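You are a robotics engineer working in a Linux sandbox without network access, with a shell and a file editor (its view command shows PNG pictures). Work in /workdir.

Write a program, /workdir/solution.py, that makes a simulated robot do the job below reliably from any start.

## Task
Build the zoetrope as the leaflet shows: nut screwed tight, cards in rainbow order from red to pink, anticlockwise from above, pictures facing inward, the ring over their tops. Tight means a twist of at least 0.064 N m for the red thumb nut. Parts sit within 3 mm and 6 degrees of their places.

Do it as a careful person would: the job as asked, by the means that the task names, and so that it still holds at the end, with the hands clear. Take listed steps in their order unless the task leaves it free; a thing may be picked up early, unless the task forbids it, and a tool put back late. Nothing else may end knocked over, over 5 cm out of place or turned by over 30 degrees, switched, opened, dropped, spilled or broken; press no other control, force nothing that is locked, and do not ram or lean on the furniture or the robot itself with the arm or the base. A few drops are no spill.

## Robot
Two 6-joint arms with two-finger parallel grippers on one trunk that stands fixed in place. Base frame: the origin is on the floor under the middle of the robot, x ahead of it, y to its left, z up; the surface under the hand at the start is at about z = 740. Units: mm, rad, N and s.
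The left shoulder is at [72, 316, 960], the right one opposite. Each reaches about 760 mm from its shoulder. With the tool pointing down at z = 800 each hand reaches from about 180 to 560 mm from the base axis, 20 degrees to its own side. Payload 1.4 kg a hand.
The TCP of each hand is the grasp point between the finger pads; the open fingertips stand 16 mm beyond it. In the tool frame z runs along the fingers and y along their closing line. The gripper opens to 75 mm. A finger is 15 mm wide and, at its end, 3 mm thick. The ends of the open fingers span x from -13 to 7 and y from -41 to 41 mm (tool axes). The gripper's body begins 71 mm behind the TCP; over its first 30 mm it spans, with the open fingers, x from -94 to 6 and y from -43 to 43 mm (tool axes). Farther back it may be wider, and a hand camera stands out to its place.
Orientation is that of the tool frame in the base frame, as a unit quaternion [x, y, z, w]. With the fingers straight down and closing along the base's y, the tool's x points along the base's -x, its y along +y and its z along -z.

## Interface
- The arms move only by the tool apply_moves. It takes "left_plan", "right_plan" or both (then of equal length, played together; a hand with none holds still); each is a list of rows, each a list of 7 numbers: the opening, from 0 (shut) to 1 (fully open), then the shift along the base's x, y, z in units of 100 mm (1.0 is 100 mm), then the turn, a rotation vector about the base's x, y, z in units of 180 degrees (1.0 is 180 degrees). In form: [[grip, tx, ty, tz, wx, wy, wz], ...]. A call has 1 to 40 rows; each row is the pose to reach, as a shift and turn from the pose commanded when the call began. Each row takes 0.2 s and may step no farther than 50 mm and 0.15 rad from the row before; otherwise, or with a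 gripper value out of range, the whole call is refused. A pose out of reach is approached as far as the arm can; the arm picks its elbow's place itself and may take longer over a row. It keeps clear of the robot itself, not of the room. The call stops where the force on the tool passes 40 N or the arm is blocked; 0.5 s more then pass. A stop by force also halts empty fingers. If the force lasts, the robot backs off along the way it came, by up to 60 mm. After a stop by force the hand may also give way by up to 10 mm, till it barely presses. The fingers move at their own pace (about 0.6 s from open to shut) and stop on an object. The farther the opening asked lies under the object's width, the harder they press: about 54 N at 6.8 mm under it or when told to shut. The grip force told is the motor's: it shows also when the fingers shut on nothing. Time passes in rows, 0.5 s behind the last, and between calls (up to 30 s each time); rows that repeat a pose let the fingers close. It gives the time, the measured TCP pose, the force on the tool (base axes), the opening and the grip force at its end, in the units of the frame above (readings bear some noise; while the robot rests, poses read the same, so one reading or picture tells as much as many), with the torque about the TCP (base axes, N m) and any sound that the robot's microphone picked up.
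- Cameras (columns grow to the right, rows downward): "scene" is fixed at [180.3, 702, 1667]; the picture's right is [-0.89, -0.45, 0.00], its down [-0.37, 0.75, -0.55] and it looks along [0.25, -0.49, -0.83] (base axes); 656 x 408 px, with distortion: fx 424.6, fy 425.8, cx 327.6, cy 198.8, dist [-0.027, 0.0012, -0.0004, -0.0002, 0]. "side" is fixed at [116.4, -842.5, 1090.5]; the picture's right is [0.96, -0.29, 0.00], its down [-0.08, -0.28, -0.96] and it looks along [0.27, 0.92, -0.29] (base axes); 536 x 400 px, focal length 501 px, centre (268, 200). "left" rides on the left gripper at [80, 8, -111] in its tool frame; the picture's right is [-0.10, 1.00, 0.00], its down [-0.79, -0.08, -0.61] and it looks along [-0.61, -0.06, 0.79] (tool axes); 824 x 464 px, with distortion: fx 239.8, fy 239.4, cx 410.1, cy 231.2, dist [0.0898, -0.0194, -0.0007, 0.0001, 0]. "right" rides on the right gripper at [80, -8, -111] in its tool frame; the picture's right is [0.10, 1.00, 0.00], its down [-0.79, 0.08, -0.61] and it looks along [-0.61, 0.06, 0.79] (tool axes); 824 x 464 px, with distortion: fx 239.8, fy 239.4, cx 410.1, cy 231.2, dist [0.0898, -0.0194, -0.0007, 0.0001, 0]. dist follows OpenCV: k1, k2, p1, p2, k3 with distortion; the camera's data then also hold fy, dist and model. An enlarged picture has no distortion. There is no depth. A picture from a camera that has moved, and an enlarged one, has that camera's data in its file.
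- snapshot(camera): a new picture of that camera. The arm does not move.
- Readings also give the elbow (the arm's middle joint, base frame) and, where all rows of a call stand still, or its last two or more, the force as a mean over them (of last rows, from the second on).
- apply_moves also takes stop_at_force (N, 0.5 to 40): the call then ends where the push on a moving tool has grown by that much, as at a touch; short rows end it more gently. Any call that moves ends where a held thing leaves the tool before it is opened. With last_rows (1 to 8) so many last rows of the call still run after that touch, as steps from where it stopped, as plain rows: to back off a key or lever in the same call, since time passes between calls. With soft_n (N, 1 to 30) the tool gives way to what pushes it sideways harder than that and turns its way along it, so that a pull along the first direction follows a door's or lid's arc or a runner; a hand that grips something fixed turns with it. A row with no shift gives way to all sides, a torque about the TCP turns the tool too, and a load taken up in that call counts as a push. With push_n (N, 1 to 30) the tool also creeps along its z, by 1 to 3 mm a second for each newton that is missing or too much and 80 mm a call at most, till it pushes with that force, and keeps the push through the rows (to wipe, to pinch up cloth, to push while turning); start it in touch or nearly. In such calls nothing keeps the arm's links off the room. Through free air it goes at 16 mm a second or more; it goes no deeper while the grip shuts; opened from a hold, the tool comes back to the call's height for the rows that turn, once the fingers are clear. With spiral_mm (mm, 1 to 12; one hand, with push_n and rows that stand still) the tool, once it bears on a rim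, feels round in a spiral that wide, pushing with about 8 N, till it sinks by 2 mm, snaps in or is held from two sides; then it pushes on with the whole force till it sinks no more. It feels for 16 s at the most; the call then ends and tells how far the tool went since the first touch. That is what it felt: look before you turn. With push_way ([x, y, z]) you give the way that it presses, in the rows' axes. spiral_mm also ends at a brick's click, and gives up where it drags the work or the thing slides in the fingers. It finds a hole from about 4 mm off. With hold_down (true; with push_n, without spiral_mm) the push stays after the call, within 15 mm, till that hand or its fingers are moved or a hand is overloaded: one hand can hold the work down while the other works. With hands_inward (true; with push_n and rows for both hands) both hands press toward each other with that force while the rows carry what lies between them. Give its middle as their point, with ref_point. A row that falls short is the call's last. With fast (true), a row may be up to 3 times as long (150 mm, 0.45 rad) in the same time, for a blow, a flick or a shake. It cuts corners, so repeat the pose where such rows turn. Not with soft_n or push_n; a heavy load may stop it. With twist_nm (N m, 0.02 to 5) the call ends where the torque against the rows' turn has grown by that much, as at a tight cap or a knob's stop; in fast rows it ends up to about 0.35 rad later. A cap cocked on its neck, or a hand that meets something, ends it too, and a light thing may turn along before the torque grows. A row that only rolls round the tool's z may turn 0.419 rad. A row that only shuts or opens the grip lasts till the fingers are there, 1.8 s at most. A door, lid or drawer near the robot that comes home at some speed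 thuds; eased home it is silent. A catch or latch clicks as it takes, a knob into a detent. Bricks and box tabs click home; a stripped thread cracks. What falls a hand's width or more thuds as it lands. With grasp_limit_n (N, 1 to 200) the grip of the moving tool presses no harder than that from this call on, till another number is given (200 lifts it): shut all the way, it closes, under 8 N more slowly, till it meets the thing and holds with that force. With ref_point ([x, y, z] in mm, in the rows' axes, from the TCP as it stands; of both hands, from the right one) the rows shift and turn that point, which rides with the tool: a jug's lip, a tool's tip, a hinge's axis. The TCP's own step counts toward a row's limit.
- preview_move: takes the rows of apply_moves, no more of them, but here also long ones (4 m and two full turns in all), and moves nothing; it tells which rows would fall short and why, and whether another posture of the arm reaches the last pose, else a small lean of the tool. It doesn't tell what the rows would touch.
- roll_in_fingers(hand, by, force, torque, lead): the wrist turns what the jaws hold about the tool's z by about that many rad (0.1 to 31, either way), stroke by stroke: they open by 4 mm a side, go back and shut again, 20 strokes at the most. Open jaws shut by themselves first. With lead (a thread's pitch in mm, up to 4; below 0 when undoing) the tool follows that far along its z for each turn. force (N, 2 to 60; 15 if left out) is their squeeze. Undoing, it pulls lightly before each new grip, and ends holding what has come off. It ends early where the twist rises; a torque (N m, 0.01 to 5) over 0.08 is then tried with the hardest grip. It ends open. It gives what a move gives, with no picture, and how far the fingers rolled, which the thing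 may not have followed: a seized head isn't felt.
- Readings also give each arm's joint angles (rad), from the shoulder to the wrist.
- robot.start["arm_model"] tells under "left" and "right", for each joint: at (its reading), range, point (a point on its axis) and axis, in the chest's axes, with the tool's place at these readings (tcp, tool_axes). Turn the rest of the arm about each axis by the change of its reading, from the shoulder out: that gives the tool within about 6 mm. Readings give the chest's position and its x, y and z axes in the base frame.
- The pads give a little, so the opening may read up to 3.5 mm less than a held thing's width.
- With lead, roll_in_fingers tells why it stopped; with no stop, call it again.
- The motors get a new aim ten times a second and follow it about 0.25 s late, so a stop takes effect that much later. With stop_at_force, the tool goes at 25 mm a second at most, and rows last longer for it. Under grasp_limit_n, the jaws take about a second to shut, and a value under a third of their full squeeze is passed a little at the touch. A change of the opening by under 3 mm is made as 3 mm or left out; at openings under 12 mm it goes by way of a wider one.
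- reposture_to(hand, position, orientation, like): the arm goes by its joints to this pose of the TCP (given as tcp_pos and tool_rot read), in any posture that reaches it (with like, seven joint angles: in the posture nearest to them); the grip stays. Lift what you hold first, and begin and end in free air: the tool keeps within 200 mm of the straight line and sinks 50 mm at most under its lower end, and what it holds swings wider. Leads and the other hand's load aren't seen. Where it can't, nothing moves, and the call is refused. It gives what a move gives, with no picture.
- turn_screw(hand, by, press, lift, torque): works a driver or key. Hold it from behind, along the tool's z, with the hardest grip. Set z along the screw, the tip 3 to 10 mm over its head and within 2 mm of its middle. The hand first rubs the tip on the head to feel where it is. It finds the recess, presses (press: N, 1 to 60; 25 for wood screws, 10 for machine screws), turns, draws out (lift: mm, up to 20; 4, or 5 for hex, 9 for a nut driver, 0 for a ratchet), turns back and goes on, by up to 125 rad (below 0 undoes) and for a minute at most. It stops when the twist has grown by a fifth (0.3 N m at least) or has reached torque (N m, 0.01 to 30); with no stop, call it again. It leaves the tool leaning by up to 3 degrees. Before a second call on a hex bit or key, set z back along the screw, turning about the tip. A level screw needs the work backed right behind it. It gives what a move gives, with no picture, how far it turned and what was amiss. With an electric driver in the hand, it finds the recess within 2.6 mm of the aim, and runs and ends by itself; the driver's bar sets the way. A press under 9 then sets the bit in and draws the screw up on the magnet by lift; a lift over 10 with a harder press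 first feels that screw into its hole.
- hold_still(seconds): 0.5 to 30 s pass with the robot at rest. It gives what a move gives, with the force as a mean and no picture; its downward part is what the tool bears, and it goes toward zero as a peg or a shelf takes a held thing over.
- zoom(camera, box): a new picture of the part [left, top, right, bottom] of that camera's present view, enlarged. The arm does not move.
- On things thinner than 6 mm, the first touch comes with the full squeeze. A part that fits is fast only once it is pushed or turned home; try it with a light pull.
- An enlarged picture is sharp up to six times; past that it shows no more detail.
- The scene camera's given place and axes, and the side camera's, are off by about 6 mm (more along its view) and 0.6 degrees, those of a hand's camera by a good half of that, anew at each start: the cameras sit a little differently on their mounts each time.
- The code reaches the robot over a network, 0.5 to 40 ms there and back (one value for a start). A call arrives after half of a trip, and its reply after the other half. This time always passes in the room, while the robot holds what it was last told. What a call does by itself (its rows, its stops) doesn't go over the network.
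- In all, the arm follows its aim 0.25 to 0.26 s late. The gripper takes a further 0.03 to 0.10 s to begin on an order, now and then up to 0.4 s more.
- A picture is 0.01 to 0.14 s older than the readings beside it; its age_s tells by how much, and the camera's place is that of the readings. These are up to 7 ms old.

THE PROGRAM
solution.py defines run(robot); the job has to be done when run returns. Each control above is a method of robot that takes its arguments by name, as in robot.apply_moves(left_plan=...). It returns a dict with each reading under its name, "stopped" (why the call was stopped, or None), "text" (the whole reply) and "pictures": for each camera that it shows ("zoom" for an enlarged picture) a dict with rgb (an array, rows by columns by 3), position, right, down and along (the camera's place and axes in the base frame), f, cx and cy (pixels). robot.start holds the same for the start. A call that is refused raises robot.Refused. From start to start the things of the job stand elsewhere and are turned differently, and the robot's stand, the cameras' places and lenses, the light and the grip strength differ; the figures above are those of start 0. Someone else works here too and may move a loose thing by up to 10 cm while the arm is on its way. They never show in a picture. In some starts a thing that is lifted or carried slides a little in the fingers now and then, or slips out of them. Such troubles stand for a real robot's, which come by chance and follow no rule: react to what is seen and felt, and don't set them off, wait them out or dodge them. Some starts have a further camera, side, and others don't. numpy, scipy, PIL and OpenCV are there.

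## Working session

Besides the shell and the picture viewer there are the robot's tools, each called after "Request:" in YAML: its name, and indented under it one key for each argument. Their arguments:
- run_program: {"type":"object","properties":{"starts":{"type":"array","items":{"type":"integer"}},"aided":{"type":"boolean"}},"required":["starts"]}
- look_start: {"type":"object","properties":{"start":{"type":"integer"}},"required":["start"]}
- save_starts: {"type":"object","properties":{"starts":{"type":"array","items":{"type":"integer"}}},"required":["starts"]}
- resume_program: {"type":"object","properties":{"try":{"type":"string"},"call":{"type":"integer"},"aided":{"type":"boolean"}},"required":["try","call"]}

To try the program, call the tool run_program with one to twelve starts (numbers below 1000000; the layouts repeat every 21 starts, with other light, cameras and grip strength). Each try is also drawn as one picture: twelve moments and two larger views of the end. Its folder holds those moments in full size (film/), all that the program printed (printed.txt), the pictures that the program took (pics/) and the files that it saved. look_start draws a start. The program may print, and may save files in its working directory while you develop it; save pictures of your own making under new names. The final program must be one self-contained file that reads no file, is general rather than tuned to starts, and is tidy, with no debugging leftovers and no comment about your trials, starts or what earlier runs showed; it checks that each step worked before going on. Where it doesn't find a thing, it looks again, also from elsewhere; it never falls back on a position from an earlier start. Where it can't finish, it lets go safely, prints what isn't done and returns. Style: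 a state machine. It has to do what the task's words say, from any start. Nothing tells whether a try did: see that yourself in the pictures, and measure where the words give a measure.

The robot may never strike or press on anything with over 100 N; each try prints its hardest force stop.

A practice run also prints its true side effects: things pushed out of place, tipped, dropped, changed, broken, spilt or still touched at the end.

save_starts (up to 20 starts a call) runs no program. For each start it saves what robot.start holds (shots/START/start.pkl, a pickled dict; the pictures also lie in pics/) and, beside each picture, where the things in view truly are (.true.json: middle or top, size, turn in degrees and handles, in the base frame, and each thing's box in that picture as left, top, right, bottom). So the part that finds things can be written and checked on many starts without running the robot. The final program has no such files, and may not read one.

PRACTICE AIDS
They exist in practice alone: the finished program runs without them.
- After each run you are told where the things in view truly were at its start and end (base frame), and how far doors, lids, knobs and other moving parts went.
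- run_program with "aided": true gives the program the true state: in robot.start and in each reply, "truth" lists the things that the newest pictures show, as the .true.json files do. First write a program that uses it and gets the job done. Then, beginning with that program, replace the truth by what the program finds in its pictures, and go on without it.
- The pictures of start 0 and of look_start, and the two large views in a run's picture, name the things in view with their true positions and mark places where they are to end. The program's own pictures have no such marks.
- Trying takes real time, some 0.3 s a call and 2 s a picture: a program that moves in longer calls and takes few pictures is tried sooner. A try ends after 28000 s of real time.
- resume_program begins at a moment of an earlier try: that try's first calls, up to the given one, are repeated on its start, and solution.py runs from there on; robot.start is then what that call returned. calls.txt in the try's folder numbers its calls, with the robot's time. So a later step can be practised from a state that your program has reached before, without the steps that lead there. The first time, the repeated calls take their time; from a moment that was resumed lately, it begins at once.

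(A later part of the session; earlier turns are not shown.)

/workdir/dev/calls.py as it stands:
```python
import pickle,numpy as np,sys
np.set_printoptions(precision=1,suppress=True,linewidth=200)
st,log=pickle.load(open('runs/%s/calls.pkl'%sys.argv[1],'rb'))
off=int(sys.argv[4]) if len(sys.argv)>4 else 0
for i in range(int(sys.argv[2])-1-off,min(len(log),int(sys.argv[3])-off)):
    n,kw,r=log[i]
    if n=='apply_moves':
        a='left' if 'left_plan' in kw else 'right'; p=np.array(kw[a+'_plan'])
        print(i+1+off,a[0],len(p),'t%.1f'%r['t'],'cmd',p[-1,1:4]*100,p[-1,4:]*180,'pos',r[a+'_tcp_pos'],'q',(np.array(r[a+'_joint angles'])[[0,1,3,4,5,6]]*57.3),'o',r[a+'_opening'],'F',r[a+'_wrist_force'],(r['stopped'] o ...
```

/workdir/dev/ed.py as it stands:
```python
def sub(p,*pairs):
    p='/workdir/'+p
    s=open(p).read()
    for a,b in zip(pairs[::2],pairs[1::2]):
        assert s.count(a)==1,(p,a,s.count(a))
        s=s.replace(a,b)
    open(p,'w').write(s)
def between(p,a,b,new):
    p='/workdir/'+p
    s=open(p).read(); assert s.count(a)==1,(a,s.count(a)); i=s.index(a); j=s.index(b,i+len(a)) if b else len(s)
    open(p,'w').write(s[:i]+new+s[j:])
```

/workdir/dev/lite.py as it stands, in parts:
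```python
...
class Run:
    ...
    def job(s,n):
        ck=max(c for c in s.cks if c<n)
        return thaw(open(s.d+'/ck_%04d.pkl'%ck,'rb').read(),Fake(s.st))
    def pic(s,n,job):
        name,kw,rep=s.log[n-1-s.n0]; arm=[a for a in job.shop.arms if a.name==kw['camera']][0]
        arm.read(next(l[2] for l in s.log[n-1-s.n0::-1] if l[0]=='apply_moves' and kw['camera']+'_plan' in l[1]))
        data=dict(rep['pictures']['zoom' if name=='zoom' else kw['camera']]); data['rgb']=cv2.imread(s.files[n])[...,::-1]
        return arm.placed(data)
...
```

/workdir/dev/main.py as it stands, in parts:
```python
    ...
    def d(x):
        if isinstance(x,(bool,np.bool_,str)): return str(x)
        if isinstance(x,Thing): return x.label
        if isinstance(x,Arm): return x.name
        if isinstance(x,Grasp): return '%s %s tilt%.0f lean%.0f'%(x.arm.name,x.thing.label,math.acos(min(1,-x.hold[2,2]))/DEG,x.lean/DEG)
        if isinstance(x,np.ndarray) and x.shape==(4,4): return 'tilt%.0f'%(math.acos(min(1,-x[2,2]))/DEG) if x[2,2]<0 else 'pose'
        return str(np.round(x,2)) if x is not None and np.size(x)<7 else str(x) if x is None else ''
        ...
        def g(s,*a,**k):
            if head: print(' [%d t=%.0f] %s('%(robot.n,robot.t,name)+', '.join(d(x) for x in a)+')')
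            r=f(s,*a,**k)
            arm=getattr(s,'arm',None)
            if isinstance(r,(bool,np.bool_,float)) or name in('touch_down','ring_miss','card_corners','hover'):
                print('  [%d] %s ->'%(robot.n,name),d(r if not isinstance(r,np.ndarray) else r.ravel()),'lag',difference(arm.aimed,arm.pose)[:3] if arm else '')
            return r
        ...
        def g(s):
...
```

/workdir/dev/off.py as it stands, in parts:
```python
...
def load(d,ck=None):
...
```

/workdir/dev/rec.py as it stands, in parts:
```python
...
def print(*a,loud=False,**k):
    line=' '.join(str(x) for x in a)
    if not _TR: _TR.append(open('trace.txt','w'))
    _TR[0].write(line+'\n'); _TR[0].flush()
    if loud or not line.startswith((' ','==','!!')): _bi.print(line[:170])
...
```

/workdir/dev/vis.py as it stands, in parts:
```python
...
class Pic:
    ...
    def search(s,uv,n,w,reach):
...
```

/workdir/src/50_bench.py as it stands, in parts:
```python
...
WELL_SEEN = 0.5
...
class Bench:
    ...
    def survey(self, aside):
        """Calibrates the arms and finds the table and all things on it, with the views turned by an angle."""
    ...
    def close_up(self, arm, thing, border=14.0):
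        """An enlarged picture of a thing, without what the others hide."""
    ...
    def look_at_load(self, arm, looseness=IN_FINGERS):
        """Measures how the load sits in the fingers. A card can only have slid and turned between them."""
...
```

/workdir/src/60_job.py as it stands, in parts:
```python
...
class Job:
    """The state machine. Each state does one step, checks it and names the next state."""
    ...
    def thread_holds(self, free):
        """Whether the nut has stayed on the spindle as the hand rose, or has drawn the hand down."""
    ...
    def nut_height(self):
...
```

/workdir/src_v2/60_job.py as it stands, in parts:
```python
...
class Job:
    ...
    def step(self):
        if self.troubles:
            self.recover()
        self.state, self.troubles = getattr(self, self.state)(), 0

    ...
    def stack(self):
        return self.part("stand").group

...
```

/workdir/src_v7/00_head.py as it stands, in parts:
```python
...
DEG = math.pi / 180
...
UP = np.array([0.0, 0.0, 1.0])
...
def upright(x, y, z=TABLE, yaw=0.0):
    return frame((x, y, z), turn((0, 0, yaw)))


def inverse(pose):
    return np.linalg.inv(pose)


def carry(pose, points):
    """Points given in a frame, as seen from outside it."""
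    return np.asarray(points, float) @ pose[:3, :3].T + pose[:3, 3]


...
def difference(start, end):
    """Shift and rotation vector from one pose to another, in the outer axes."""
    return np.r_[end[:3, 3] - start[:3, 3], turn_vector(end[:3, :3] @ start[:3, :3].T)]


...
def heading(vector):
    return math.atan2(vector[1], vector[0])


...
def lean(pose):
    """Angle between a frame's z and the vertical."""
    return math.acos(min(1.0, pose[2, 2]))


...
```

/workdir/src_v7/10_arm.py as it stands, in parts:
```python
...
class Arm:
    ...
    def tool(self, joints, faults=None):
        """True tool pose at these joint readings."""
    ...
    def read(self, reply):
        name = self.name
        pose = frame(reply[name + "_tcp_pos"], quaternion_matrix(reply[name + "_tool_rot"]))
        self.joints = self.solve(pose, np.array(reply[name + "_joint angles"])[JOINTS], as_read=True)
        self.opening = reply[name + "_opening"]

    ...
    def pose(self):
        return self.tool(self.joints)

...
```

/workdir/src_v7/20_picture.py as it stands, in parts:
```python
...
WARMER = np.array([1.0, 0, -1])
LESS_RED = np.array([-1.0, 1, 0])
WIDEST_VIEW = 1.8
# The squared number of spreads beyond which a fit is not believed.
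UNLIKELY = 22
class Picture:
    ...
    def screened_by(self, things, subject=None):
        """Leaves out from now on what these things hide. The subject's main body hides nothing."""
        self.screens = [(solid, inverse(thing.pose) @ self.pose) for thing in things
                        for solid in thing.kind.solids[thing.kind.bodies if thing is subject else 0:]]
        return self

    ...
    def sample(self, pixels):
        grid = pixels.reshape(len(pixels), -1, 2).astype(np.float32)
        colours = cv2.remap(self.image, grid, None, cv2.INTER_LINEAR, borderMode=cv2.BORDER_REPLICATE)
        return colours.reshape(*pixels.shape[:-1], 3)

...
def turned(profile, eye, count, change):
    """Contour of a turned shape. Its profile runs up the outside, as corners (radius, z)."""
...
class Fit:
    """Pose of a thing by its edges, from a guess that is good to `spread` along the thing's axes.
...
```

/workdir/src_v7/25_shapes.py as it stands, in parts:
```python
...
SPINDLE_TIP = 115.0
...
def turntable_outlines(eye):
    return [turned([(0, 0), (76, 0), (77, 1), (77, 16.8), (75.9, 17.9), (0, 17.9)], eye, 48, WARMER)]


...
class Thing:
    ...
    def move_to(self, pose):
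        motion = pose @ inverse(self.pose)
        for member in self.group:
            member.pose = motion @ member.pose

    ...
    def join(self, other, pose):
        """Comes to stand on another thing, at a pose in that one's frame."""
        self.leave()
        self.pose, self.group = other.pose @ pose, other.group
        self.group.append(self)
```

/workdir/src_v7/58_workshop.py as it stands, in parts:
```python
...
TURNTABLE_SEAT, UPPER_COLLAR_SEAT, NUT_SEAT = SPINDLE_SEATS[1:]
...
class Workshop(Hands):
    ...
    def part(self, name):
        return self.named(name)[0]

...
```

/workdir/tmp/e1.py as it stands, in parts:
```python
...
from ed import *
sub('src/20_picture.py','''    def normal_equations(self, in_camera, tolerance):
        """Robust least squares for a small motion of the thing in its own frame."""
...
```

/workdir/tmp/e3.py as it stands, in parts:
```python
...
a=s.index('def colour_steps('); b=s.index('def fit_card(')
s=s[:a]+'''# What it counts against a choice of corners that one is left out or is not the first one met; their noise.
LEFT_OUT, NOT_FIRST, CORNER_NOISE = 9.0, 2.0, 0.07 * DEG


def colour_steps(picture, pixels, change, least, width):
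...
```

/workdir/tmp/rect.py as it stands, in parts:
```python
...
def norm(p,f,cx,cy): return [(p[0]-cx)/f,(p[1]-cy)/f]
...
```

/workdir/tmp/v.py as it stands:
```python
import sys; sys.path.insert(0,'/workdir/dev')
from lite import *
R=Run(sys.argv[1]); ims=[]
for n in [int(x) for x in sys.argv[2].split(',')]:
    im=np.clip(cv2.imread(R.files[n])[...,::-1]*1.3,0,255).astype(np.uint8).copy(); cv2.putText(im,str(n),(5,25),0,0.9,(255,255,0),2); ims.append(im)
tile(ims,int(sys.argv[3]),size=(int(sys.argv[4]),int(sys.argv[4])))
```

```bash
cd /workdir && for f in runs/03[6-9]_*/trace.txt runs/04*_*/trace.txt; do grep -B4 "thread_holds" $f | grep -v "^--" | python3 -c "
import sys,re
L=sys.stdin.read().split('\n'); row=[]
for l in L:
    if 'hover ->' in l: row=['free '+l.split('lag')[1].split()[-1]]
    m=re.search(r'fit (look_at_load|look|slots) .*share ([\d.]+) at \[ *([\d.]+) +(-?[\d.]+) +([\d.]+)',l)
    if m: row.append('%s %s z%s'%(m[1][-4:],m[2],m[5]))
    if 'thread_holds' in l: print('$f'.split('/')[1],' '.join(row),l.split('->')[1]); row=[]
"; done
```

```text
040_start0 free 0.23] load 0.88 z860.63 look 1.00 z793.14 lots 0.98 z792.6  False lag [0.66 0.75 0.07]
040_start0 free 0.66] load 0.85 z856.82 look 0.77 z798.05 lots 0.92 z798.28  True lag [-3.81  0.12 -5.04]
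040_start3 free -0.12] load 0.87 z858.36 look 0.35 z788.32 lots 0.24 z790.13  True lag [-3.17  1.14 -5.64]
040_start4 free ] load 0.98 z859.59 look 0.62 z800.52 lots 0.98 z801.14  True lag [-2.41 -0.4  -5.3 ]
040_start7 free -0.78] load 0.94 z860.83 look 0.37 z790.9 lots 0.21 z794.05  True lag [-3.03 -1.35 -4.96]
041_start23 free 0.62] load 0.85 z860.46 look 1.00 z794.05 lots 1.00 z793.87  False lag [ 0.67  0.34 -0.38]
041_start23 free -0.35] load 0.89 z861.35 look 1.00 z794.25 lots 1.00 z794.08  False lag [ 0.38  0.13 -0.95]
041_start23 free ] load 0.89 z859.14 look 0.95 z800.68 lots 1.00 z800.53  True lag [-3.11 -1.18 -5.56]
041_start25 free -0.77] load 0.91 z859.48 look 0.33 z790.35 lots 0.34 z795.27  True lag [-2.39  1.44 -5.96]
041_start32 free -0.08] load 0.89 z858.3 look 0.61 z798.54 lots 0.96 z799.37  True lag [-1.13 -2.23 -4.66]
041_start38 free ] load 0.91 z858.05 look 0.38 z792.49 lots 0.61 z796.48  True lag [-2.54 -0.47 -6.01]
042_start29 free -0.62] load 0.87 z857.99 look 0.72 z799.56 lots 0.99 z799.48  True lag [-2.55 -0.68 -5.34]
042_start44 free 0.18] load 0.93 z856.09 look 0.83 z797.06 lots 0.98 z796.99  True lag [-2.63 -0.53 -5.8 ]
042_start53 free ] load 0.98 z856.79 look 0.63 z797.9 lots 0.95 z797.88  True lag [-3.58 -1.39 -4.13]
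042_start59 free 1.18] load 0.91 z857.39 look 0.62 z797.64 lots 0.96 z798.49  True lag [-3.07 -1.01 -5.42]
045_start30 free 0.33] load 0.87 z857.36 look 0.68 z797.99 lots 0.96 z798.62  True lag [-2.64  0.05 -4.77]
045_start31 free 0.18] load 0.87 z862.43 look 0.79 z794.1 lots 0.99 z793.78  False lag [ 0.98  0.31 -1.25]
045_start31 free 1.09] load 0.87 z859.66 look 0.30 z796.91  True lag [-3.66 -0.06 -3.43]
045_start34 free 0.81] load 0.87 z856.36 look 0.70 z797.56 lots 0.98 z797.87  True lag [-3.03  0.43 -5.57]
045_start39 free -0.69] load 0.93 z860.25 look 0.72 z801.48 lots 1.00 z801.86  True lag [-4.57 -0.7  -6.12]
045_start74 free 0.01] load 0.96 z858.11 look 0.60 z798.53 lots 0.98 z799.47  True lag [-2.75 -1.59 -5.4 ]
046_start33 free 0.56] load 0.93 z858.73 look 0.71 z799.49 lots 0.97 z799.27  True lag [-3.83 -0.22 -4.83]
046_start35 free -1.48] load 0.88 z865.04 look 0.80 z794.99 lots 1.00 z794.67  False lag [1.89 0.29 0.97]
046_start35 free ] load 0.94 z858.27 look 0.33 z793.25 lots 0.92 z799.6  True lag [-1.62 -1.57 -4.92]
046_start36 free 0.34] load 1.00 z862.15 look 0.29 z792.23  False lag [-2.22  0.46 -2.86]
046_start37 free -0.58] load 0.93 z860.65 look 0.38 z791.24 lots 0.43 z796.04  False lag [-1.79 -0.95 -4.19]
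046_start40 free -1.21] load 0.87 z860.23 look 0.37 z798.59 lots 0.99 z801.87  True lag [-1.77  0.26 -4.18]
046_start46 free -0.41] load 0.96 z857.5 look 0.60 z798.31 lots 1.00 z799.06  True lag [-3.64  0.07 -5.41]
```

```bash
cd /workdir && python3 tmp/v.py 046_start36 219,220,224,225 4 480; cp tmp/m.png tmp/m1.png;  python3 tmp/v.py 046_start37 224,225,229,230 4 480; python3 -c "
import cv2,numpy as np
cv2.imwrite('tmp/m.png',np.vstack([cv2.imread('tmp/m1.png'),cv2.imread('tmp/m.png')]))"; python3 dev/calls.py 046_start36 218 230 | cut -c1-220
```

```text
218 l 1 t287.2 cmd [-0.5  0.2  0.2] [-0.1  1.7 -0.1] pos [363.0, 84.8, 877.7] q [29.6 31.9 87.4 62.4 89.4 54.2] o 26.3 F [-3.7, 2.6, 0.1] 
221 l 6 t289.2 cmd [ -0.1  -0.  -10. ] [0. 0. 0.] pos [362.3, 85.1, 869.6] q [29.5 32.3 88.7 60.8 89.2 54.2] o 26.3 F [-1.1, -0.2, 3.1] 
222 l 28 t295.4 cmd [0.6 1.1 0.4] [  -2.4    1.  -163.8] pos [364.5, 85.9, 869.2] q [ 42.3  24.3 100.8  54.8  90.9 -97. ] o 26.3 F [-1.7, 1.9, 1.7] 
223 l 6 t297.2 cmd [ 0.2  0.  12. ] [-0. -0. -0.] pos [361.2, 85.8, 876.8] q [ 42.2  24.   99.2  57.6  90.  -96.9] o 26.3 F [3.6, -4.0, -6.7] 
228 l 1 t298.3 cmd [0. 0. 0.] [0. 0. 0.] pos [361.1, 85.7, 876.6] q [ 42.2  24.   99.2  57.6  90.  -96.9] o 26.3 F [2.0, -1.4, -7.3] 
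229 l 40 t306.9 cmd [-0.3 -1.2  2.7] [  2.1  -0.8 145.7] pos [366.3, 84.1, 878.9] q [31.2 34.7 82.5 64.4 90.2 37.4] o 26.3 F [5.5, -3.2, -6.3] 
230 l 7 t308.8 cmd [-0.4  0.1  0. ] [ 0.3 -0.1 18.1] pos [365.6, 86.5, 878.8] q [29.5 32.3 86.4 63.2 90.  54.1] o 26.3 F [-0.9, -0.2, -7.1] 
```

View /workdir/tmp/m.png

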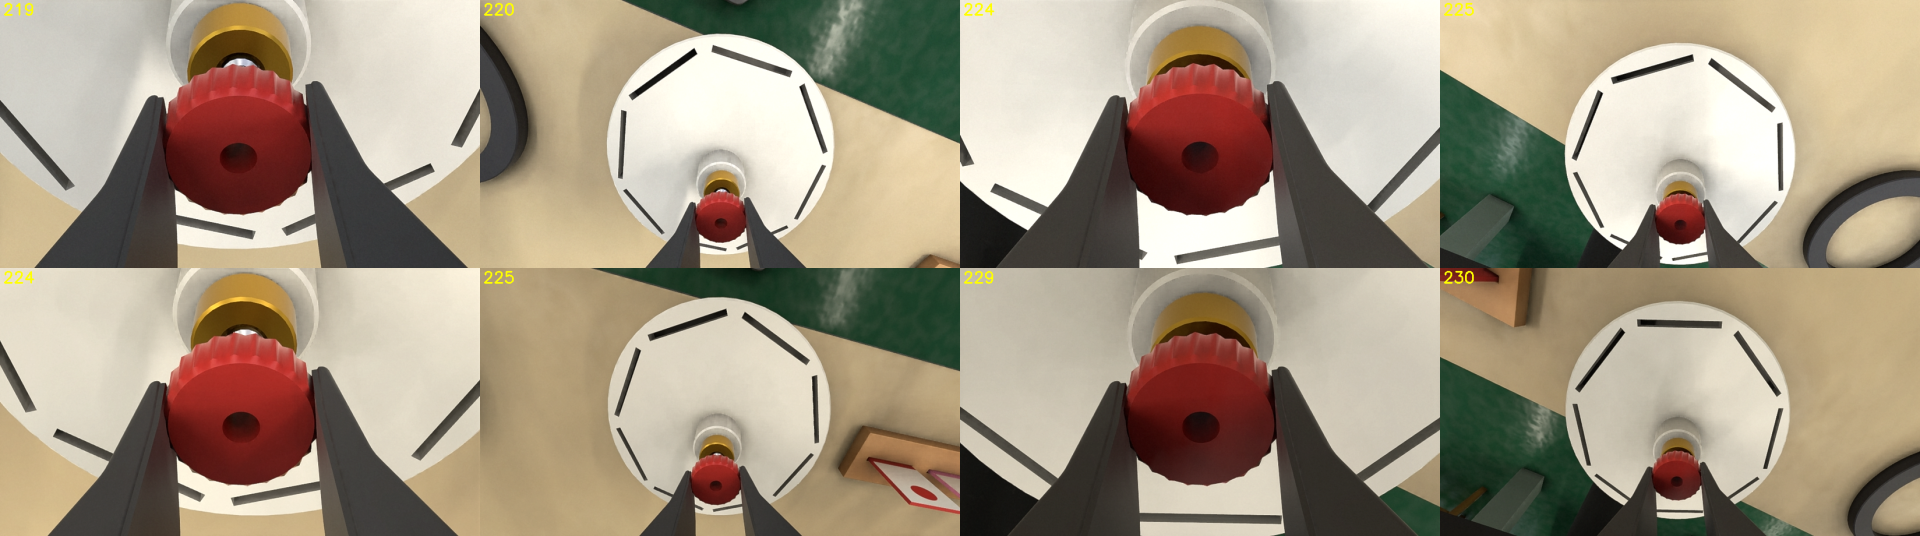

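```bash
cd /workdir && cat > tmp/n1.py <<'E'
import sys; sys.path.insert(0,'/workdir/dev')
from lite import *
for d in sorted(glob.glob('/workdir/runs/04[1256]_*')):
    name=os.path.basename(d); R=Run(name)
    for n,res in re.findall(r'\[(\d+)\] thread_holds -> (\w+)',R.trace):
        n=int(n)
        try: job=R.job(n)
        except Exception as e: print(name,e); continue
        shop=job.shop; arm=[a for a in shop.arms if a.name==R.log[n-1][1]['camera']][0]; nut=shop.part('nut'); tt=shop.part('turntable')
        m=re.findall(r'\[%d\] fit look_at_load nut.*at \[(.*)\]'%(n-1),R.trace)
        place=np.array(m[0].split(),float); p=R.pic(n,job); nut.pose=upright(*place)
        guess=upright(*(place-(SPINDLE_TIP-2-TURNTABLE_SEAT)*UP),heading(tt.pose[:3,0]))
        p.screened_by([nut,tt][:1],tt)
        f=Fit(p,guess,turntable_outlines,(4,4,6,0.03,0.03,1e-4),8)
        print(name,n,res,'share %.2f'%f.share,'h %.1f'%(carry(inverse(f.pose),place)[2]+TURNTABLE_SEAT),'lean %.1f'%(lean(f.pose)/DEG),f.step[:3])
E
python3 tmp/n1.py
```

```text
041_start23 225 False share 1.00 h 118.4 lean 0.2 [ 2.49  3.68 -5.44]
041_start23 247 False share 1.00 h 119.1 lean 0.3 [ 3.26  3.04 -6.13]
041_start23 275 True share 1.00 h 110.6 lean 1.4 [-1.34 -1.51  2.47]
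041_start25 241 True share 0.72 h 110.5 lean 1.5 [-1.45 -1.07  2.51]
041_start32 273 True share 0.75 h 110.7 lean 2.2 [-1.76 -2.72  2.36]
041_start38 202 True share 0.75 h 110.6 lean 2.0 [-2.14 -1.25  2.41]
042_start29 218 True share 0.72 h 110.2 lean 1.0 [-1.   -0.36  2.86]
042_start44 229 True share 1.00 h 111.1 lean 1.8 [-2.36 -1.32  1.95]
042_start53 239 True share 0.67 h 110.5 lean 1.7 [-0.88 -2.53  2.5 ]
042_start59 260 True share 0.74 h 110.7 lean 2.2 [-1.99 -1.54  2.34]
045_start30 236 True share 0.80 h 110.7 lean 2.0 [-2.07 -0.97  2.37]
045_start31 318 False share 0.80 h 120.3 lean 0.2 [ 0.23  0.58 -7.33]
045_start31 348 True share 0.77 h 110.7 lean 0.9 [-1.28 -1.18  2.35]
045_start34 192 True share 0.72 h 110.6 lean 1.5 [-0.27 -2.47  2.46]
045_start39 263 True share 0.74 h 110.1 lean 1.3 [-0.56 -0.93  2.9 ]
045_start74 286 True share 0.72 h 110.5 lean 1.8 [-1.7  -1.95  2.57]
046_start33 245 True share 0.80 h 111.3 lean 1.8 [ 0.1  -3.27  1.77]
046_start35 248 False share 0.80 h 122.1 lean 0.8 [ 0.61  0.06 -9.08]
046_start35 268 True share 0.77 h 110.3 lean 1.8 [-1.54 -1.03  2.78]
046_start36 225 False share 0.74 h 111.0 lean 1.8 [-0.67 -2.89  2.05]
046_start37 230 False share 0.80 h 111.4 lean 2.1 [-1.36 -3.07  1.69]
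046_start40 225 True share 1.00 h 110.2 lean 1.3 [-0.55 -1.67  2.86]
046_start46 227 True share 0.72 h 110.4 lean 1.7 [-1.49 -1.31  2.61]
```

```bash
cd /workdir && python3 - <<'E'
import sys; sys.path.insert(0,'dev')
from ed import *
between('src/60_job.py', "    def thread_holds(self, free):", "    def nut_height(self):", '''    def thread_holds(self, free):
        """Whether the nut is still down on the spindle after the pull, which may have raised the whole stack.

        If that cannot be seen, it goes by whether the hand is drawn down.
        """
        shop, arm, nut = self.shop, self.arm, self.arm.load
        with contextlib.suppress(Trouble):
            shop.look_at_load(arm)
        picture = shop.close_up(arm, shop.part("turntable"))
        hanging = upright(*(nut.place - (SPINDLE_TIP - 2 - TURNTABLE_SEAT) * UP))
        fit = Fit(picture.screened_by([nut]), hanging, turntable_outlines, (4, 4, 6, 0.03, 0.03, 1e-4), 8)
        if fit.share < WELL_SEEN:
            return arm.held_up - free < -2.3
        return carry(inverse(fit.pose), nut.place)[2] < SPINDLE_TIP - 0.5 - TURNTABLE_SEAT

''')
E
sed -n '/def start_nut/,/def reach_nut/p' src/60_job.py; grep -n "TROUBLE" -B8 -A22 runs/046_start46/trace.txt | cut -c1-170;  grep -n "TROUBLE" -m1 -B8 -A14 runs/046_start36/trace.txt | cut -c1-170
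```

```text
    def start_nut(self):
        """Presses the nut on the spindle's tip and turns it, until a light pull shows that the thread has taken."""
        shop, nut = self.shop, self.shop.part("nut")
        self.arm = arm = shop.fetch(nut)
        yaw = arm.bearing(shop.axis(0)) - heading(-inverse(arm.hold)[:3, 0])
        shop.travel(arm, upright(*shop.axis(SPINDLE_TIP + 14), yaw + 60 * DEG) @ inverse(arm.hold))
        for offset in SEARCH:
            self.hover(yaw + 60 * DEG, SPINDLE_TIP + 3, offset)
            free = arm.held_up
            arm.move_by((shop.axis(SPINDLE_TIP - 7) - (arm.pose @ arm.hold)[:3, 3])[2] * UP, 2.5)
            arm.swivel(upright(*(arm.aimed @ arm.hold)[:3, 3], yaw), arm.hold, 60 * DEG, -STROKE, 0.11)
            arm.move_by(12 * UP, 3.0)
            if self.thread_holds(free):
                arm.move_by(-9 * UP, 3.0)
                arm.load = None
                nut.join(shop.part("stand"), frame((SPINDLE_TIP - 4) * UP))
                shop.look_at_stack(arm)
                return "tighten_nut"
        raise Trouble("the nut does not take the thread")

    def thread_holds(self, free):
        """Whether the nut is still down on the spindle after the pull, which may have raised the whole stack.

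        If that cannot be seen, it goes by whether the hand is drawn down.
        """
        shop, arm, nut = self.shop, self.arm, self.arm.load
        with contextlib.suppress(Trouble):
            shop.look_at_load(arm)
        picture = shop.close_up(arm, shop.part("turntable"))
        hanging = upright(*(nut.place - (SPINDLE_TIP - 2 - TURNTABLE_SEAT) * UP))
        fit = Fit(picture.screened_by([nut]), hanging, turntable_outlines, (4, 4, 6, 0.03, 0.03, 1e-4), 8)
        if fit.share < WELL_SEEN:
            return arm.held_up - free < -2.3
        return carry(inverse(fit.pose), nut.place)[2] < SPINDLE_TIP - 0.5 - TURNTABLE_SEAT

    def nut_height(self):
        shop, nut = self.shop, self.shop.part("nut")
        shop.look_at_stack(self.arm)
        height = self.height_on_spindle(nut, nut.place[2] - shop.axis(0)[2])
        if height is None:
            raise Trouble("the nut is not seen on the spindle")
        nut.join(shop.part("stand"), frame(height * UP))
        return height

    def reach_nut(self):
39-   [86] fit height_on_spindle collar step [-0.94  1.02  1.76] [-0.01  0.01 -0.  ] share 1.00 at [420.27  82.62 781.77]
40-  [86] take_in -> True lag [ 1.36  0.69 -0.61]
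41-== checkpoint 86 t=132 next: mount_turntable (cpu 0)
42- [86 t=132] pick(right turntable tilt30 lean0)
43-   [91] fit look turntable step [ 0.78 -1.15 -0.98] [-0.17  0.46 -0.  ] share 1.00 at [ 644.64 -143.49  739.02]
44-   [97] fit look_at_load turntable step [ 0.85 -0.1  -0.27] [-0.05  0.42  0.  ] share 1.00 at [ 643.26 -144.24  763.43]
45- [98 t=157] hover(0.81, 120.0, [0 0])
46-   [100] fit look_at_load turntable step [-2.35  1.3   1.16] [-0.28  1.42  0.  ] share 0.47 at [337.01 152.35 876.3 ]
47:!! TROUBLE at call 100
48-mount_turntable: the turntable does not sit well in the fingers
49-== checkpoint 101 t=161 next: mount_turntable (cpu 0)
50- [102 t=164] hover(0.81, 120.0, [0 0])
51-   [106] fit look_at_load turntable step [-2.3   1.46  1.08] [-0.74  0.73  0.  ] share 0.58 at [334.37 152.45 873.63]
52-   [107] fit look stand step [-3.91  0.24  0.06] [ 0.02 -0.08 -0.  ] share 1.00 at [418.34  83.57 740.06]
53-   [109] fit look_at_load turntable step [ 2.26 -1.43 -1.02] [ 0.72 -0.7   0.  ] share 0.87 at [417.99  80.75 865.09]
54-   [110] fit peek stand step [-1.76  0.18  0.11] [0.   0.01 0.  ] share 0.95 at [416.92  84.63 740.17]
55-   [112] fit look_at_load turntable step [ 0.02 -0.01 -0.03] [ 0.   -0.02  0.  ] share 1.00 at [416.09  84.49 859.68]
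56-   [113] fit peek stand step [-0.03 -0.03 -0.03] [0. 0. 0.] share 0.95 at [416.88  84.62 740.14]
57-  [113] hover -> None lag [-2.33 -2.77 -2.17]
58-  [118] let_down -> True lag [-1.51 -2.94 -0.31]
59-== checkpoint 120 t=183 next: check_part (cpu 1)
60-   [121] fit height_on_spindle turntable step [-0.02 -1.75  1.33] [0.05 0.24 0.  ] share 1.00 at [416.79  82.88 793.47]
61-  [121] take_in -> True lag [-0.28  1.07  0.66]
62-== checkpoint 121 t=183 next: mount_collar (cpu 0)
63- [121 t=183] pick(right collar tilt20 lean0)
64-   [125] fit look collar step [-0.17 -1.04  1.79] [ 0.13 -0.08  0.  ] share 1.00 at [409.84 -53.39 741.79]
65-   [133] fit look_at_load collar step [ 1.6  -0.17 -0.36] [-0.43  0.93  0.  ] share 1.00 at [408.78 -54.52 764.89]
66- [134 t=200] hover(0.83, 120.0, [0 0])
67-   [135] fit look_at_load collar step [-0.24 -0.02  0.17] [-0.03  0.43  0.  ] share 1.00 at [415.65  84.39 866.69]
68-   [136] fit look turntable step [ 0.27 -1.64  1.63] [-0.1   0.36  0.  ] share 0.82 at [416.26  83.08 793.63]
69-   [136] fit slots share 1.00 at [416.58  83.21 793.21] yaw -15.1
15-    blue card [441.81 610.72 745.  ]
16-    teal card [516.63 367.32 745.  ]
17-    orange card [527.98 432.33 745.  ]
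18-    purple card [539.33 497.35 745.  ]
19-    green card [550.69 562.37 745.  ]
20- [43 t=82] bring(collar)
21- [43 t=82] pick(left collar tilt0 lean0)
22-   [47] fit look collar step [0. 0. 0.] [0. 0. 0.] share 0.00 at [422.35  64.77 740.  ]
23:!! TROUBLE at call 47
24-place_stand: the collar is not where it was
25- [47 t=91] find_again(collar)
26-   [51] fit look collar step [0. 0. 0.] [0. 0. 0.] share 0.00 at [422.35  64.77 740.  ]
27-   [52] fit look collar step [-1.21  0.91  3.38] [-0.    0.02 -0.  ] share 1.00 at [381.79 -12.09 743.38]
28-== checkpoint 52 t=96 next: place_stand (cpu 0)
29- [52 t=96] pick(left stand tilt10 lean0)
30-   [55] fit look stand step [1.45 0.95 0.1 ] [-0.02 -0.24 -0.  ] share 0.98 at [511.53 202.6  740.1 ]
31-   [62] fit look_at_load stand step [1.31 0.04 0.13] [ 0.36 -0.95 -0.  ] share 0.98 at [511.18 202.29 760.25]
32- [62 t=109] put(left, [372.  88. 740.])
33-   [66] fit look_at_load stand step [ 0.15  0.13 -0.31] [-0.29 -0.32 -0.  ] share 0.99 at [369.43  86.75 759.6 ]
34-   [70] fit look stand step [ 0.78 -1.39  0.85] [-0.22 -0.43  0.  ] share 0.98 at [370.04  88.28 740.85]
35-== checkpoint 70 t=122 next: mount_collar (cpu 1)
36- [70 t=122] pick(right collar tilt20 lean0)
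37-   [75] fit look collar step [ 4.31 -0.34  2.14] [0.06 0.01 0.  ] share 1.00 at [386.09 -12.43 742.14]
```

```bash
cd /workdir && python3 tmp/v.py 046_start46 97,100,106,109 4 480; grep -h "fit look_at_load turntable" runs/04*/trace.txt | awk '{for(i=1;i<=NF;i++) if($i=="share") print $(i+1)}' | sort -n | head -20 | tr '\n' ' '; for k in collar nut ring stand; do echo; echo -n "$k: "; grep -h "fit look_at_load $k" runs/04[1256]*/trace.txt | awk '{for(i=1;i<=NF;i++) if($i=="share") print $(i+1)}' | sort -n | head -12 | tr '\n' ' '; done
```

```text
0.47 0.55 0.55 0.56 0.57 0.58 0.60 0.60 0.62 0.62 0.64 0.69 0.70 0.71 0.73 0.75 0.76 0.76 0.77 0.77 
collar: 0.81 0.88 0.88 0.88 0.88 0.88 0.88 0.88 0.88 0.88 0.88 0.88 
nut: 0.82 0.82 0.82 0.82 0.82 0.84 0.84 0.85 0.85 0.85 0.85 0.85 
ring: 0.76 0.77 0.77 0.77 0.79 0.79 0.81 0.82 0.82 0.83 0.83 0.85 
stand: 0.92 0.93 0.95 0.95 0.95 0.95 0.96 0.97 0.97 0.97 0.98 0.98 
```

View /workdir/tmp/m.png

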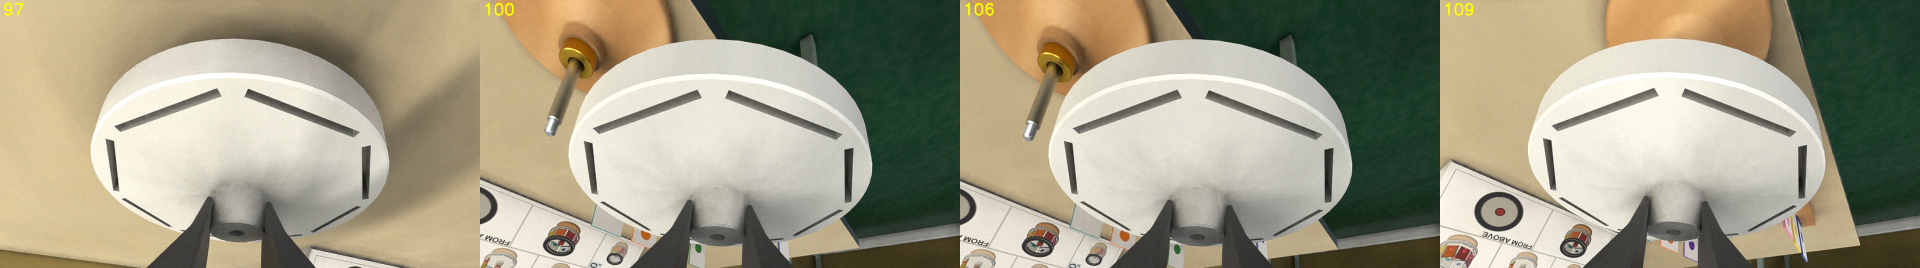

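```bash
cd /workdir && cat > tmp/t9.py <<'E'
import sys; sys.path.insert(0,'/workdir/dev')
from lite import *
import random
random.seed(1)
def ol(ch): return lambda eye:[turned([(0, 0), (76, 0), (77, 1), (77, 16.8), (75.9, 17.9), (0, 17.9)], eye, 48, np.array(ch,float))]
rows=[]
for d in sorted(glob.glob('/workdir/runs/04[256]_*')):
    name=os.path.basename(d); R=Run(name)
    got=re.findall(r'\[(\d+)\] fit (look|look_at_load) turntable step.*share ([\d.]+) at \[(.*)\]',R.trace)
    got=[g for g in got if float(g[2])>0.44]
    if name in('046_start36','046_start37'): got=[g for g in got if int(g[0])<222]
    sel=sorted(got,key=lambda g:float(g[2]))[:3]+random.sample(got,4)
    for n,kind,share,at in sel:
        n=int(n); job=R.job(n); shop=job.shop; p=R.pic(n,job); tt=shop.part('turntable'); place=np.array(at.split(),float)
        arm=p.arm
        if arm.load and arm.load is not tt: arm.load.move_to(arm.pose@arm.hold)
        tt.move_to(upright(*place,heading(tt.pose[:3,0]))); p.screened_by(shop.things,tt)
        sp=(3,3,3,0.02,0.05,1e-4) if kind!='look' else (8,8,2,0.005,0.005,1e-4)
        fs=[Fit(p,tt.pose,ol(c),sp,6) for c in ((1,0,-1),(0,1,-1),(-0.2,1.2,-1))]
        m=re.search(r'\[%d\] fit slots share (?:1.00|0.9\d) at \[(.*)\]'%n,R.trace)
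        ref=np.array(m[1].split(),float) if m else fs[0].pose[:3,3]
        rows.append((kind,bool(m),[f.share for f in fs],[f.pose[:3,3]-ref for f in fs]))
        if float(share)<0.62 or min(f.share for f in fs[1:])<0.7: print(name,n,kind,share,' '.join('%.2f %s'%(f.share,np.round(f.pose[:3,3]-ref,1)) for f in fs))
for k in range(3):
    s=np.array([r[2][k] for r in rows]); e=np.array([r[3][k] for r in rows if r[1]])
    print(k,'share min %.2f p10 %.2f med %.2f'%(s.min(),np.percentile(s,10),np.median(s)),'vs slots mean',e.mean(0),'sd',e.std(0))
E
python3 tmp/t9.py
```

```text
042_start29 116 look_at_load 0.56 0.57 [0. 0. 0.] 0.95 [ 2.8  0.6 -2.2] 0.95 [ 2.8  0.6 -2.2]
042_start29 622 look 0.60 0.64 [0.4 0.9 0.9] 0.57 [0.5 1.6 1.8] 0.57 [0.5 1.7 1.8]
042_start29 629 look 0.67 0.67 [0. 0. 0.] 0.60 [-0.  -0.1 -0.2] 0.60 [-0.  -0.1 -0.2]
042_start44 128 look_at_load 0.75 0.75 [0. 0. 0.] 0.75 [-0.  -0.   0.1] 0.68 [-0.  -0.1  0. ]
042_start53 109 look_at_load 0.60 0.61 [0. 0. 0.] 0.63 [ 0.  -0.1 -0. ] 0.63 [ 0.  -0.1 -0. ]
042_start53 239 look 0.63 0.71 [-0.2  0.2  0.9] 0.63 [-0.2  0.1  0.8] 0.61 [-0.2  0.1  0.7]
042_start59 562 look 0.48 0.48 [ 0.2  0.  -0.7] 1.00 [-0.1  0.2  1.2] 0.96 [-0.1  0.2  1.2]
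042_start59 588 look 0.48 0.46 [ 0.3  0.3 -0.2] 0.92 [-0.1  0.5  1.3] 0.92 [-0.1  0.5  1.3]
042_start59 593 look 0.54 0.54 [ 0.2  0.3 -0. ] 0.96 [-0.1  0.5  1.2] 0.96 [-0.2  0.5  1.3]
042_start59 593 look 0.54 0.54 [ 0.2  0.3 -0. ] 0.96 [-0.1  0.5  1.2] 0.96 [-0.2  0.5  1.3]
045_start30 738 look 0.45 0.48 [0. 0. 0.] 1.00 [-0.3  0.   1. ] 1.00 [-0.3  0.   1. ]
045_start30 650 look 0.61 0.61 [-0.6  0.1  1.6] 0.96 [-0.7  0.1  1.7] 0.96 [-0.7  0.2  1.7]
045_start31 201 look_at_load 0.60 0.60 [0. 0. 0.] 0.95 [ 0.2  0.  -0.1] 0.95 [ 0.2  0.  -0.1]
045_start39 651 look 0.50 0.65 [-0.5  1.   2.3] 1.00 [-0.6  1.   2.4] 1.00 [-0.6  1.   2.3]
045_start74 286 look 0.60 0.68 [0.  0.2 0.3] 0.70 [0.1 0.2 0.1] 0.70 [0.1 0.2 0.1]
046_start33 632 look 0.46 0.50 [0. 0. 0.] 1.00 [-0.2  0.1  0.1] 1.00 [-0.3  0.1  0.2]
046_start33 539 look 0.54 0.52 [ 0.4  0.2 -1. ] 1.00 [-0.1  0.4  1. ] 1.00 [-0.1  0.4  1. ]
046_start33 626 look 0.54 0.54 [0. 0. 0.] 1.00 [-0.2  0.1  0. ] 1.00 [-0.2  0.1  0.1]
046_start46 100 look_at_load 0.47 0.47 [0. 0. 0.] 0.87 [ 2.1  0.5 -0.9] 0.87 [ 2.1  0.5 -0.9]
046_start46 106 look_at_load 0.58 0.58 [0. 0. 0.] 0.87 [ 2.4  0.5 -1. ] 0.87 [ 2.4  0.5 -1. ]
046_start46 227 look 0.60 0.65 [ 0.1  0.1 -0.2] 0.90 [-0.   0.1  0.4] 0.90 [-0.   0.1  0.5]
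0 share min 0.46 p10 0.59 med 0.77 vs slots mean [-0.1   0.12  0.38] sd [0.24 0.24 0.47]
1 share min 0.57 p10 0.81 med 0.96 vs slots mean [-0.17  0.16  0.63] sd [0.22 0.28 0.42]
2 share min 0.57 p10 0.81 med 0.96 vs slots mean [-0.18  0.17  0.64] sd [0.22 0.29 0.42]
```

```bash
cd /workdir && python3 - <<'E'
import sys; sys.path.insert(0,'dev')
from ed import *
sub('src/20_picture.py', "LESS_RED = np.array([-1.0, 1, 0])\n", "LESS_RED = np.array([-1.0, 1, 0])\nLESS_BLUE = np.array([0.0, 1, -1])\n")
sub('src/25_shapes.py', "(0, 17.9)], eye, 48, WARMER)]", "(0, 17.9)], eye, 48, LESS_BLUE)]")
E
sed -n 1,60p dev/off.py; cat dev/rec.py
```

```text
"""offline harness: loads src and a recorded run"""
import sys,glob,pickle,os,json,time,numpy as np,cv2
sys.path.insert(0,'/workdir/dev')
from kin import layout
for _f in sorted(glob.glob('/workdir/src/*.py')):
    exec(compile(open(_f).read(),_f,'exec'),globals())
np.set_printoptions(precision=2,suppress=True,linewidth=170)
class Fake:
    def __init__(s,st): s.start=st
exec(open('/workdir/dev/rec.py').read()); del print
FILES={}
def load(d,ck=None):
    st,log=pickle.load(open(d+'/calls.pkl','rb'))
    r=Fake(st)
    if ck:
        global STATE
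        STATE=thaw(open(ck,'rb').read(),r); B=getattr(STATE,'hands',STATE); arms={a.name:a for a in B.arms}; n0=int(ck.split('_')[-1][:-4])
    else: arms={n:Arm(r,n) for n in('left','right')}; n0=0
    pics={}; files=[f for f in sorted(glob.glob(d+'/pics/*.png'),key=lambda f:int(os.path.basename(f).split('_')[0])) if not os.path.basename(f).startswith('000_')]
    files=files[len(files)-sum(l[0] in('zoom','snapshot') for l in log):]
    for i,(name,kw,rep) in enumerate(log):
        if 'left_tcp_pos' in rep:
            for a in arms.values():
                if name not in('zoom','snapshot') : a.read(rep)
        if name in('zoom','snapshot'): f=files.pop(0)
        if name in('zoom','snapshot'): FILES[i+1+n0]=f
        if name in('zoom','snapshot') and kw['camera'] in arms:
            key='zoom' if name=='zoom' else kw['camera']
            data=dict(rep['pictures'][key]); data['rgb']=cv2.imread(f)[...,::-1]
            p=arms[kw['camera']].placed(data); p.n=i+1+n0; p.zoom=name=='zoom'; pics[p.n]=p
    return arms,pics,log
def truth(s):
    out={}
    for t in layout(s%21): out.setdefault(t['name'],[]).append(t)
    return out
def overlay(p,items,scale=2,crop=None,gain=1.3,margin=0.015,reach=3,camera=None):
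    """items: list of (pose, outlines)"""
    im=np.clip(p.image*gain,0,255).astype(np.uint8); im=cv2.resize(im,None,fx=scale,fy=scale,interpolation=cv2.INTER_CUBIC)
    allp=[]
    for pose,ol in items:
        ic=inverse(p.pose if camera is None else camera)@pose
        for o in ol(inverse(ic)[:3,3]):
            seen=carry(ic,o.points); px=p.pixels(seen)[p.shows(seen,margin)]; allp.append(px)
            for u in px: cv2.circle(im,tuple(((u+.5)*scale*16-8).round().astype(int)),20,(0,255,0),-1,cv2.LINE_AA,4)
        if reach:
            sg=Sighting.of_edges(p,ic,ol,reach,margin)
            for u in sg.targets: cv2.circle(im,tuple(((u+.5)*scale*16-8).round().astype(int)),14,(255,0,255),-1,cv2.LINE_AA,4)
    if crop:
        px=np.vstack(allp)
        if len(px):
            lo=np.maximum(0,(px.min(0)-crop)*scale).astype(int); hi=((px.max(0)+crop)*scale).astype(int); im=im[lo[1]:hi[1],lo[0]:hi[0]]
    return im
def tile(ims,cols,path='/workdir/tmp/m.png',size=None):
    if size: ims=[cv2.resize(i,None,fx=min(size[0]/i.shape[1],size[1]/i.shape[0]),fy=min(size[0]/i.shape[1],size[1]/i.shape[0]),interpolation=cv2.INTER_AREA) for i in ims]
    h=max(i.shape[0] for i in ims); w=max(i.shape[1] for i in ims)
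    ims=[np.pad(i,((0,h-i.shape[0]),(0,w-i.shape[1]),(0,0))) for i in ims]
    while len(ims)%cols: ims.append(ims[0]*0)
    cv2.imwrite(path,np.vstack([np.hstack(ims[i:i+cols]) for i in range(0,len(ims),cols)])[...,::-1])
def replay(d,ck):
    """job of a checkpoint, and the run's pictures located by its calibration"""


# ---- development recorder
import pickle as _pk, base64 as _b64, zlib as _zl, io as _io
np.set_printoptions(precision=2, suppress=True, linewidth=170)
import builtins as _bi
_TR=[]
def print(*a,loud=False,**k):
    line=' '.join(str(x) for x in a)
    if not _TR: _TR.append(open('trace.txt','w'))
    _TR[0].write(line+'\n'); _TR[0].flush()
    if loud or not line.startswith((' ','==','!!')): _bi.print(line[:170])
class Recorder:
    def __init__(s,robot,n=0):
        s._r=robot; s.start=robot.start; s.Refused=robot.Refused; s.log=[]; s.n=n; s.truth=[]; s.t=0; s.note(robot.start)
    def note(s,r):
        if r.get('truth'): s.truth=r['truth']
    def __getattr__(s,name):
        if name.startswith('__'): raise AttributeError(name)
        f=getattr(s._r,name)
        def call(**kw):
            r=f(**kw); s.n+=1; s.note(r)
            if r.get('stopped'):
                print('   [call %d] STOPPED'%s.n,r['stopped'])
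                pass
            extra=[l for l in r.get('text','').split('\n') if name not in('zoom','snapshot') and not l.startswith(('left_','right_','t:','chest','stopped in row','stops so far','left joints allow','right joints allow'))]
            if extra: print('   [call %d %s]'%(s.n,name),' / '.join(extra)[:400])
            s.log.append((name,kw,{k:(v if k!='pictures' else {c:{a:b for a,b in p.items() if a!='rgb'} for c,p in v.items()}) for k,v in r.items()}))
            if 't' in r: s.t=r['t']
            return r
        return call
    def dump(s):
        _pk.dump(({k:v for k,v in s.start.items()},s.log),open('calls.pkl','wb'))
def _classes():
    return {k:v for k,v in globals().items() if isinstance(v,type)}
def freeze(obj):
    """plain-data copy of the program's objects"""
    memo={}; C={v:k for k,v in _classes().items()}
    def go(o):
        if isinstance(o,Recorder): return ('#robot',)
        if isinstance(o,Kind): return ('#kind',[k for k,v in KINDS.items() if v is o][0])
        if type(o) in C:
            if id(o) in memo: return ('#ref',id(o))
            memo[id(o)]=1
            return ('#obj',id(o),C[type(o)],{k:go(v) for k,v in o.__dict__.items() if k not in('image','reply','blind','screens') and not callable(v)})
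        if isinstance(o,(list,tuple,set)): return ('#seq',type(o).__name__,[go(v) for v in o])
        if isinstance(o,collections.Counter): return ('#val',o)
        if isinstance(o,dict): return ('#dict',[(go(k),go(v)) for k,v in o.items()])
        return ('#val',o)
    return _pk.dumps(go(obj))
def thaw(blob,robot):
    memo={}; C=_classes()
    def go(t):
        if t[0]=='#robot': return robot
        if t[0]=='#kind': return KINDS[t[1]]
        if t[0]=='#ref': return memo[t[1]]
        if t[0]=='#obj':
            o=memo[t[1]]=C[t[2]].__new__(C[t[2]])
            for k,v in t[3].items(): setattr(o,k,go(v))
            if t[2]=='Arm' and 'inward' not in t[3]: o.note_pitch(); o.limits[2,0]=0.06
            return o
        if t[0]=='#seq': return {'list':list,'tuple':tuple,'set':set}[t[1]](go(v) for v in t[2])
        if t[0]=='#dict': return {go(k):go(v) for k,v in t[1]}
        return t[1]
    return go(_pk.loads(blob))
def checkpoint(robot,obj,label):
    open('ck_%04d.pkl'%robot.n,'wb').write(freeze(obj)); print('== checkpoint %d t=%.0f %s'%(robot.n,robot.t,label))
CHECKPOINT=None
STRICT=False
```

```bash
cd /workdir && cat > dev/replay.py <<'E'
"""replays the survey of a run with the present sources and compares with the run's own result"""
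import sys; sys.path.insert(0,'/workdir/dev')
from lite import *
class Replay:
    Refused=RuntimeError
    def __init__(s,R,n=0): s.R,s.n,s.start=R,n,R.st
    def __getattr__(s,name):
        def call(**kw):
            nm,k,rep=s.R.log[s.n]; s.n+=1
            assert nm==name,(s.n,nm,name)
            rep=dict(rep)
            if name in('zoom','snapshot'):
                key='zoom' if name=='zoom' else k['camera']
                rep['pictures']={key:dict(rep['pictures'][key],rgb=cv2.imread(s.R.files[s.n])[...,::-1])}
            return rep
        return call
if __name__=='__main__':
  for name in sys.argv[1:]:
    R=Run(name); job=Job(Replay(R)); old=R.job(R.cks[0]+1)
    try: job.survey()
    except (Trouble,AssertionError) as t: print(name,'TROUBLE',t)
    d=[min((np.linalg.norm(t.place-u.place) for u in job.shop.things if u.label==t.label),default=99) for t in old.shop.things]
    q=np.array([0.5,0.5,1.4,1.0,1.57,0])
    print(name,'moved max %.1f'%max(d),'tool diffs',[np.round(difference(a.tool(q),b.tool(q))*[1,1,1,57,57,57],1) for a,b in zip(job.shop.arms,old.shop.arms)])
E
python3 dev/replay.py 046_start33 046_start35 046_start36 046_start37 046_start40 046_start46 045_start74 045_start31 045_start39
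```

```text
046_start33 moved max 0.2 tool diffs [array([ 0. ,  0.1,  0. , -0. , -0. ,  0. ]), array([ 0.1,  0.1,  0.1, -0. ,  0. ,  0. ])]
046_start35 moved max 0.2 tool diffs [array([ 0. , -0.1,  0. , -0. , -0. , -0. ]), array([-0.1, -0.2,  0. ,  0. , -0. , -0. ])]
046_start36 moved max 0.2 tool diffs [array([-0. , -0.1, -0. , -0. , -0. , -0. ]), array([-0., -0.,  0., -0., -0., -0.])]
046_start37 moved max 0.1 tool diffs [array([-0. ,  0.1, -0. , -0. , -0. ,  0. ]), array([-0. ,  0.1,  0. ,  0. , -0. , -0. ])]
046_start40 moved max 0.1 tool diffs [array([ 0. , -0.1,  0. ,  0. , -0. ,  0. ]), array([ 0. ,  0. ,  0.1, -0. ,  0. , -0. ])]
046_start46 moved max 0.2 tool diffs [array([-0.1,  0. ,  0. , -0. , -0. ,  0. ]), array([-0. , -0.1,  0.1, -0. ,  0. , -0. ])]
045_start74 moved max 0.3 tool diffs [array([-0. ,  0.2, -0. , -0. , -0. ,  0. ]), array([ 0.1,  0.1,  0.1,  0. , -0. ,  0. ])]
045_start31 moved max 0.2 tool diffs [array([ 0.2, -0.1,  0. ,  0. ,  0. ,  0. ]), array([ 0.1, -0. ,  0. ,  0. , -0. ,  0. ])]
045_start39 moved max 0.3 tool diffs [array([-0.1,  0.2, -0. ,  0. , -0. ,  0. ]), array([ 0. ,  0.3,  0. ,  0. , -0. ,  0. ])]
```

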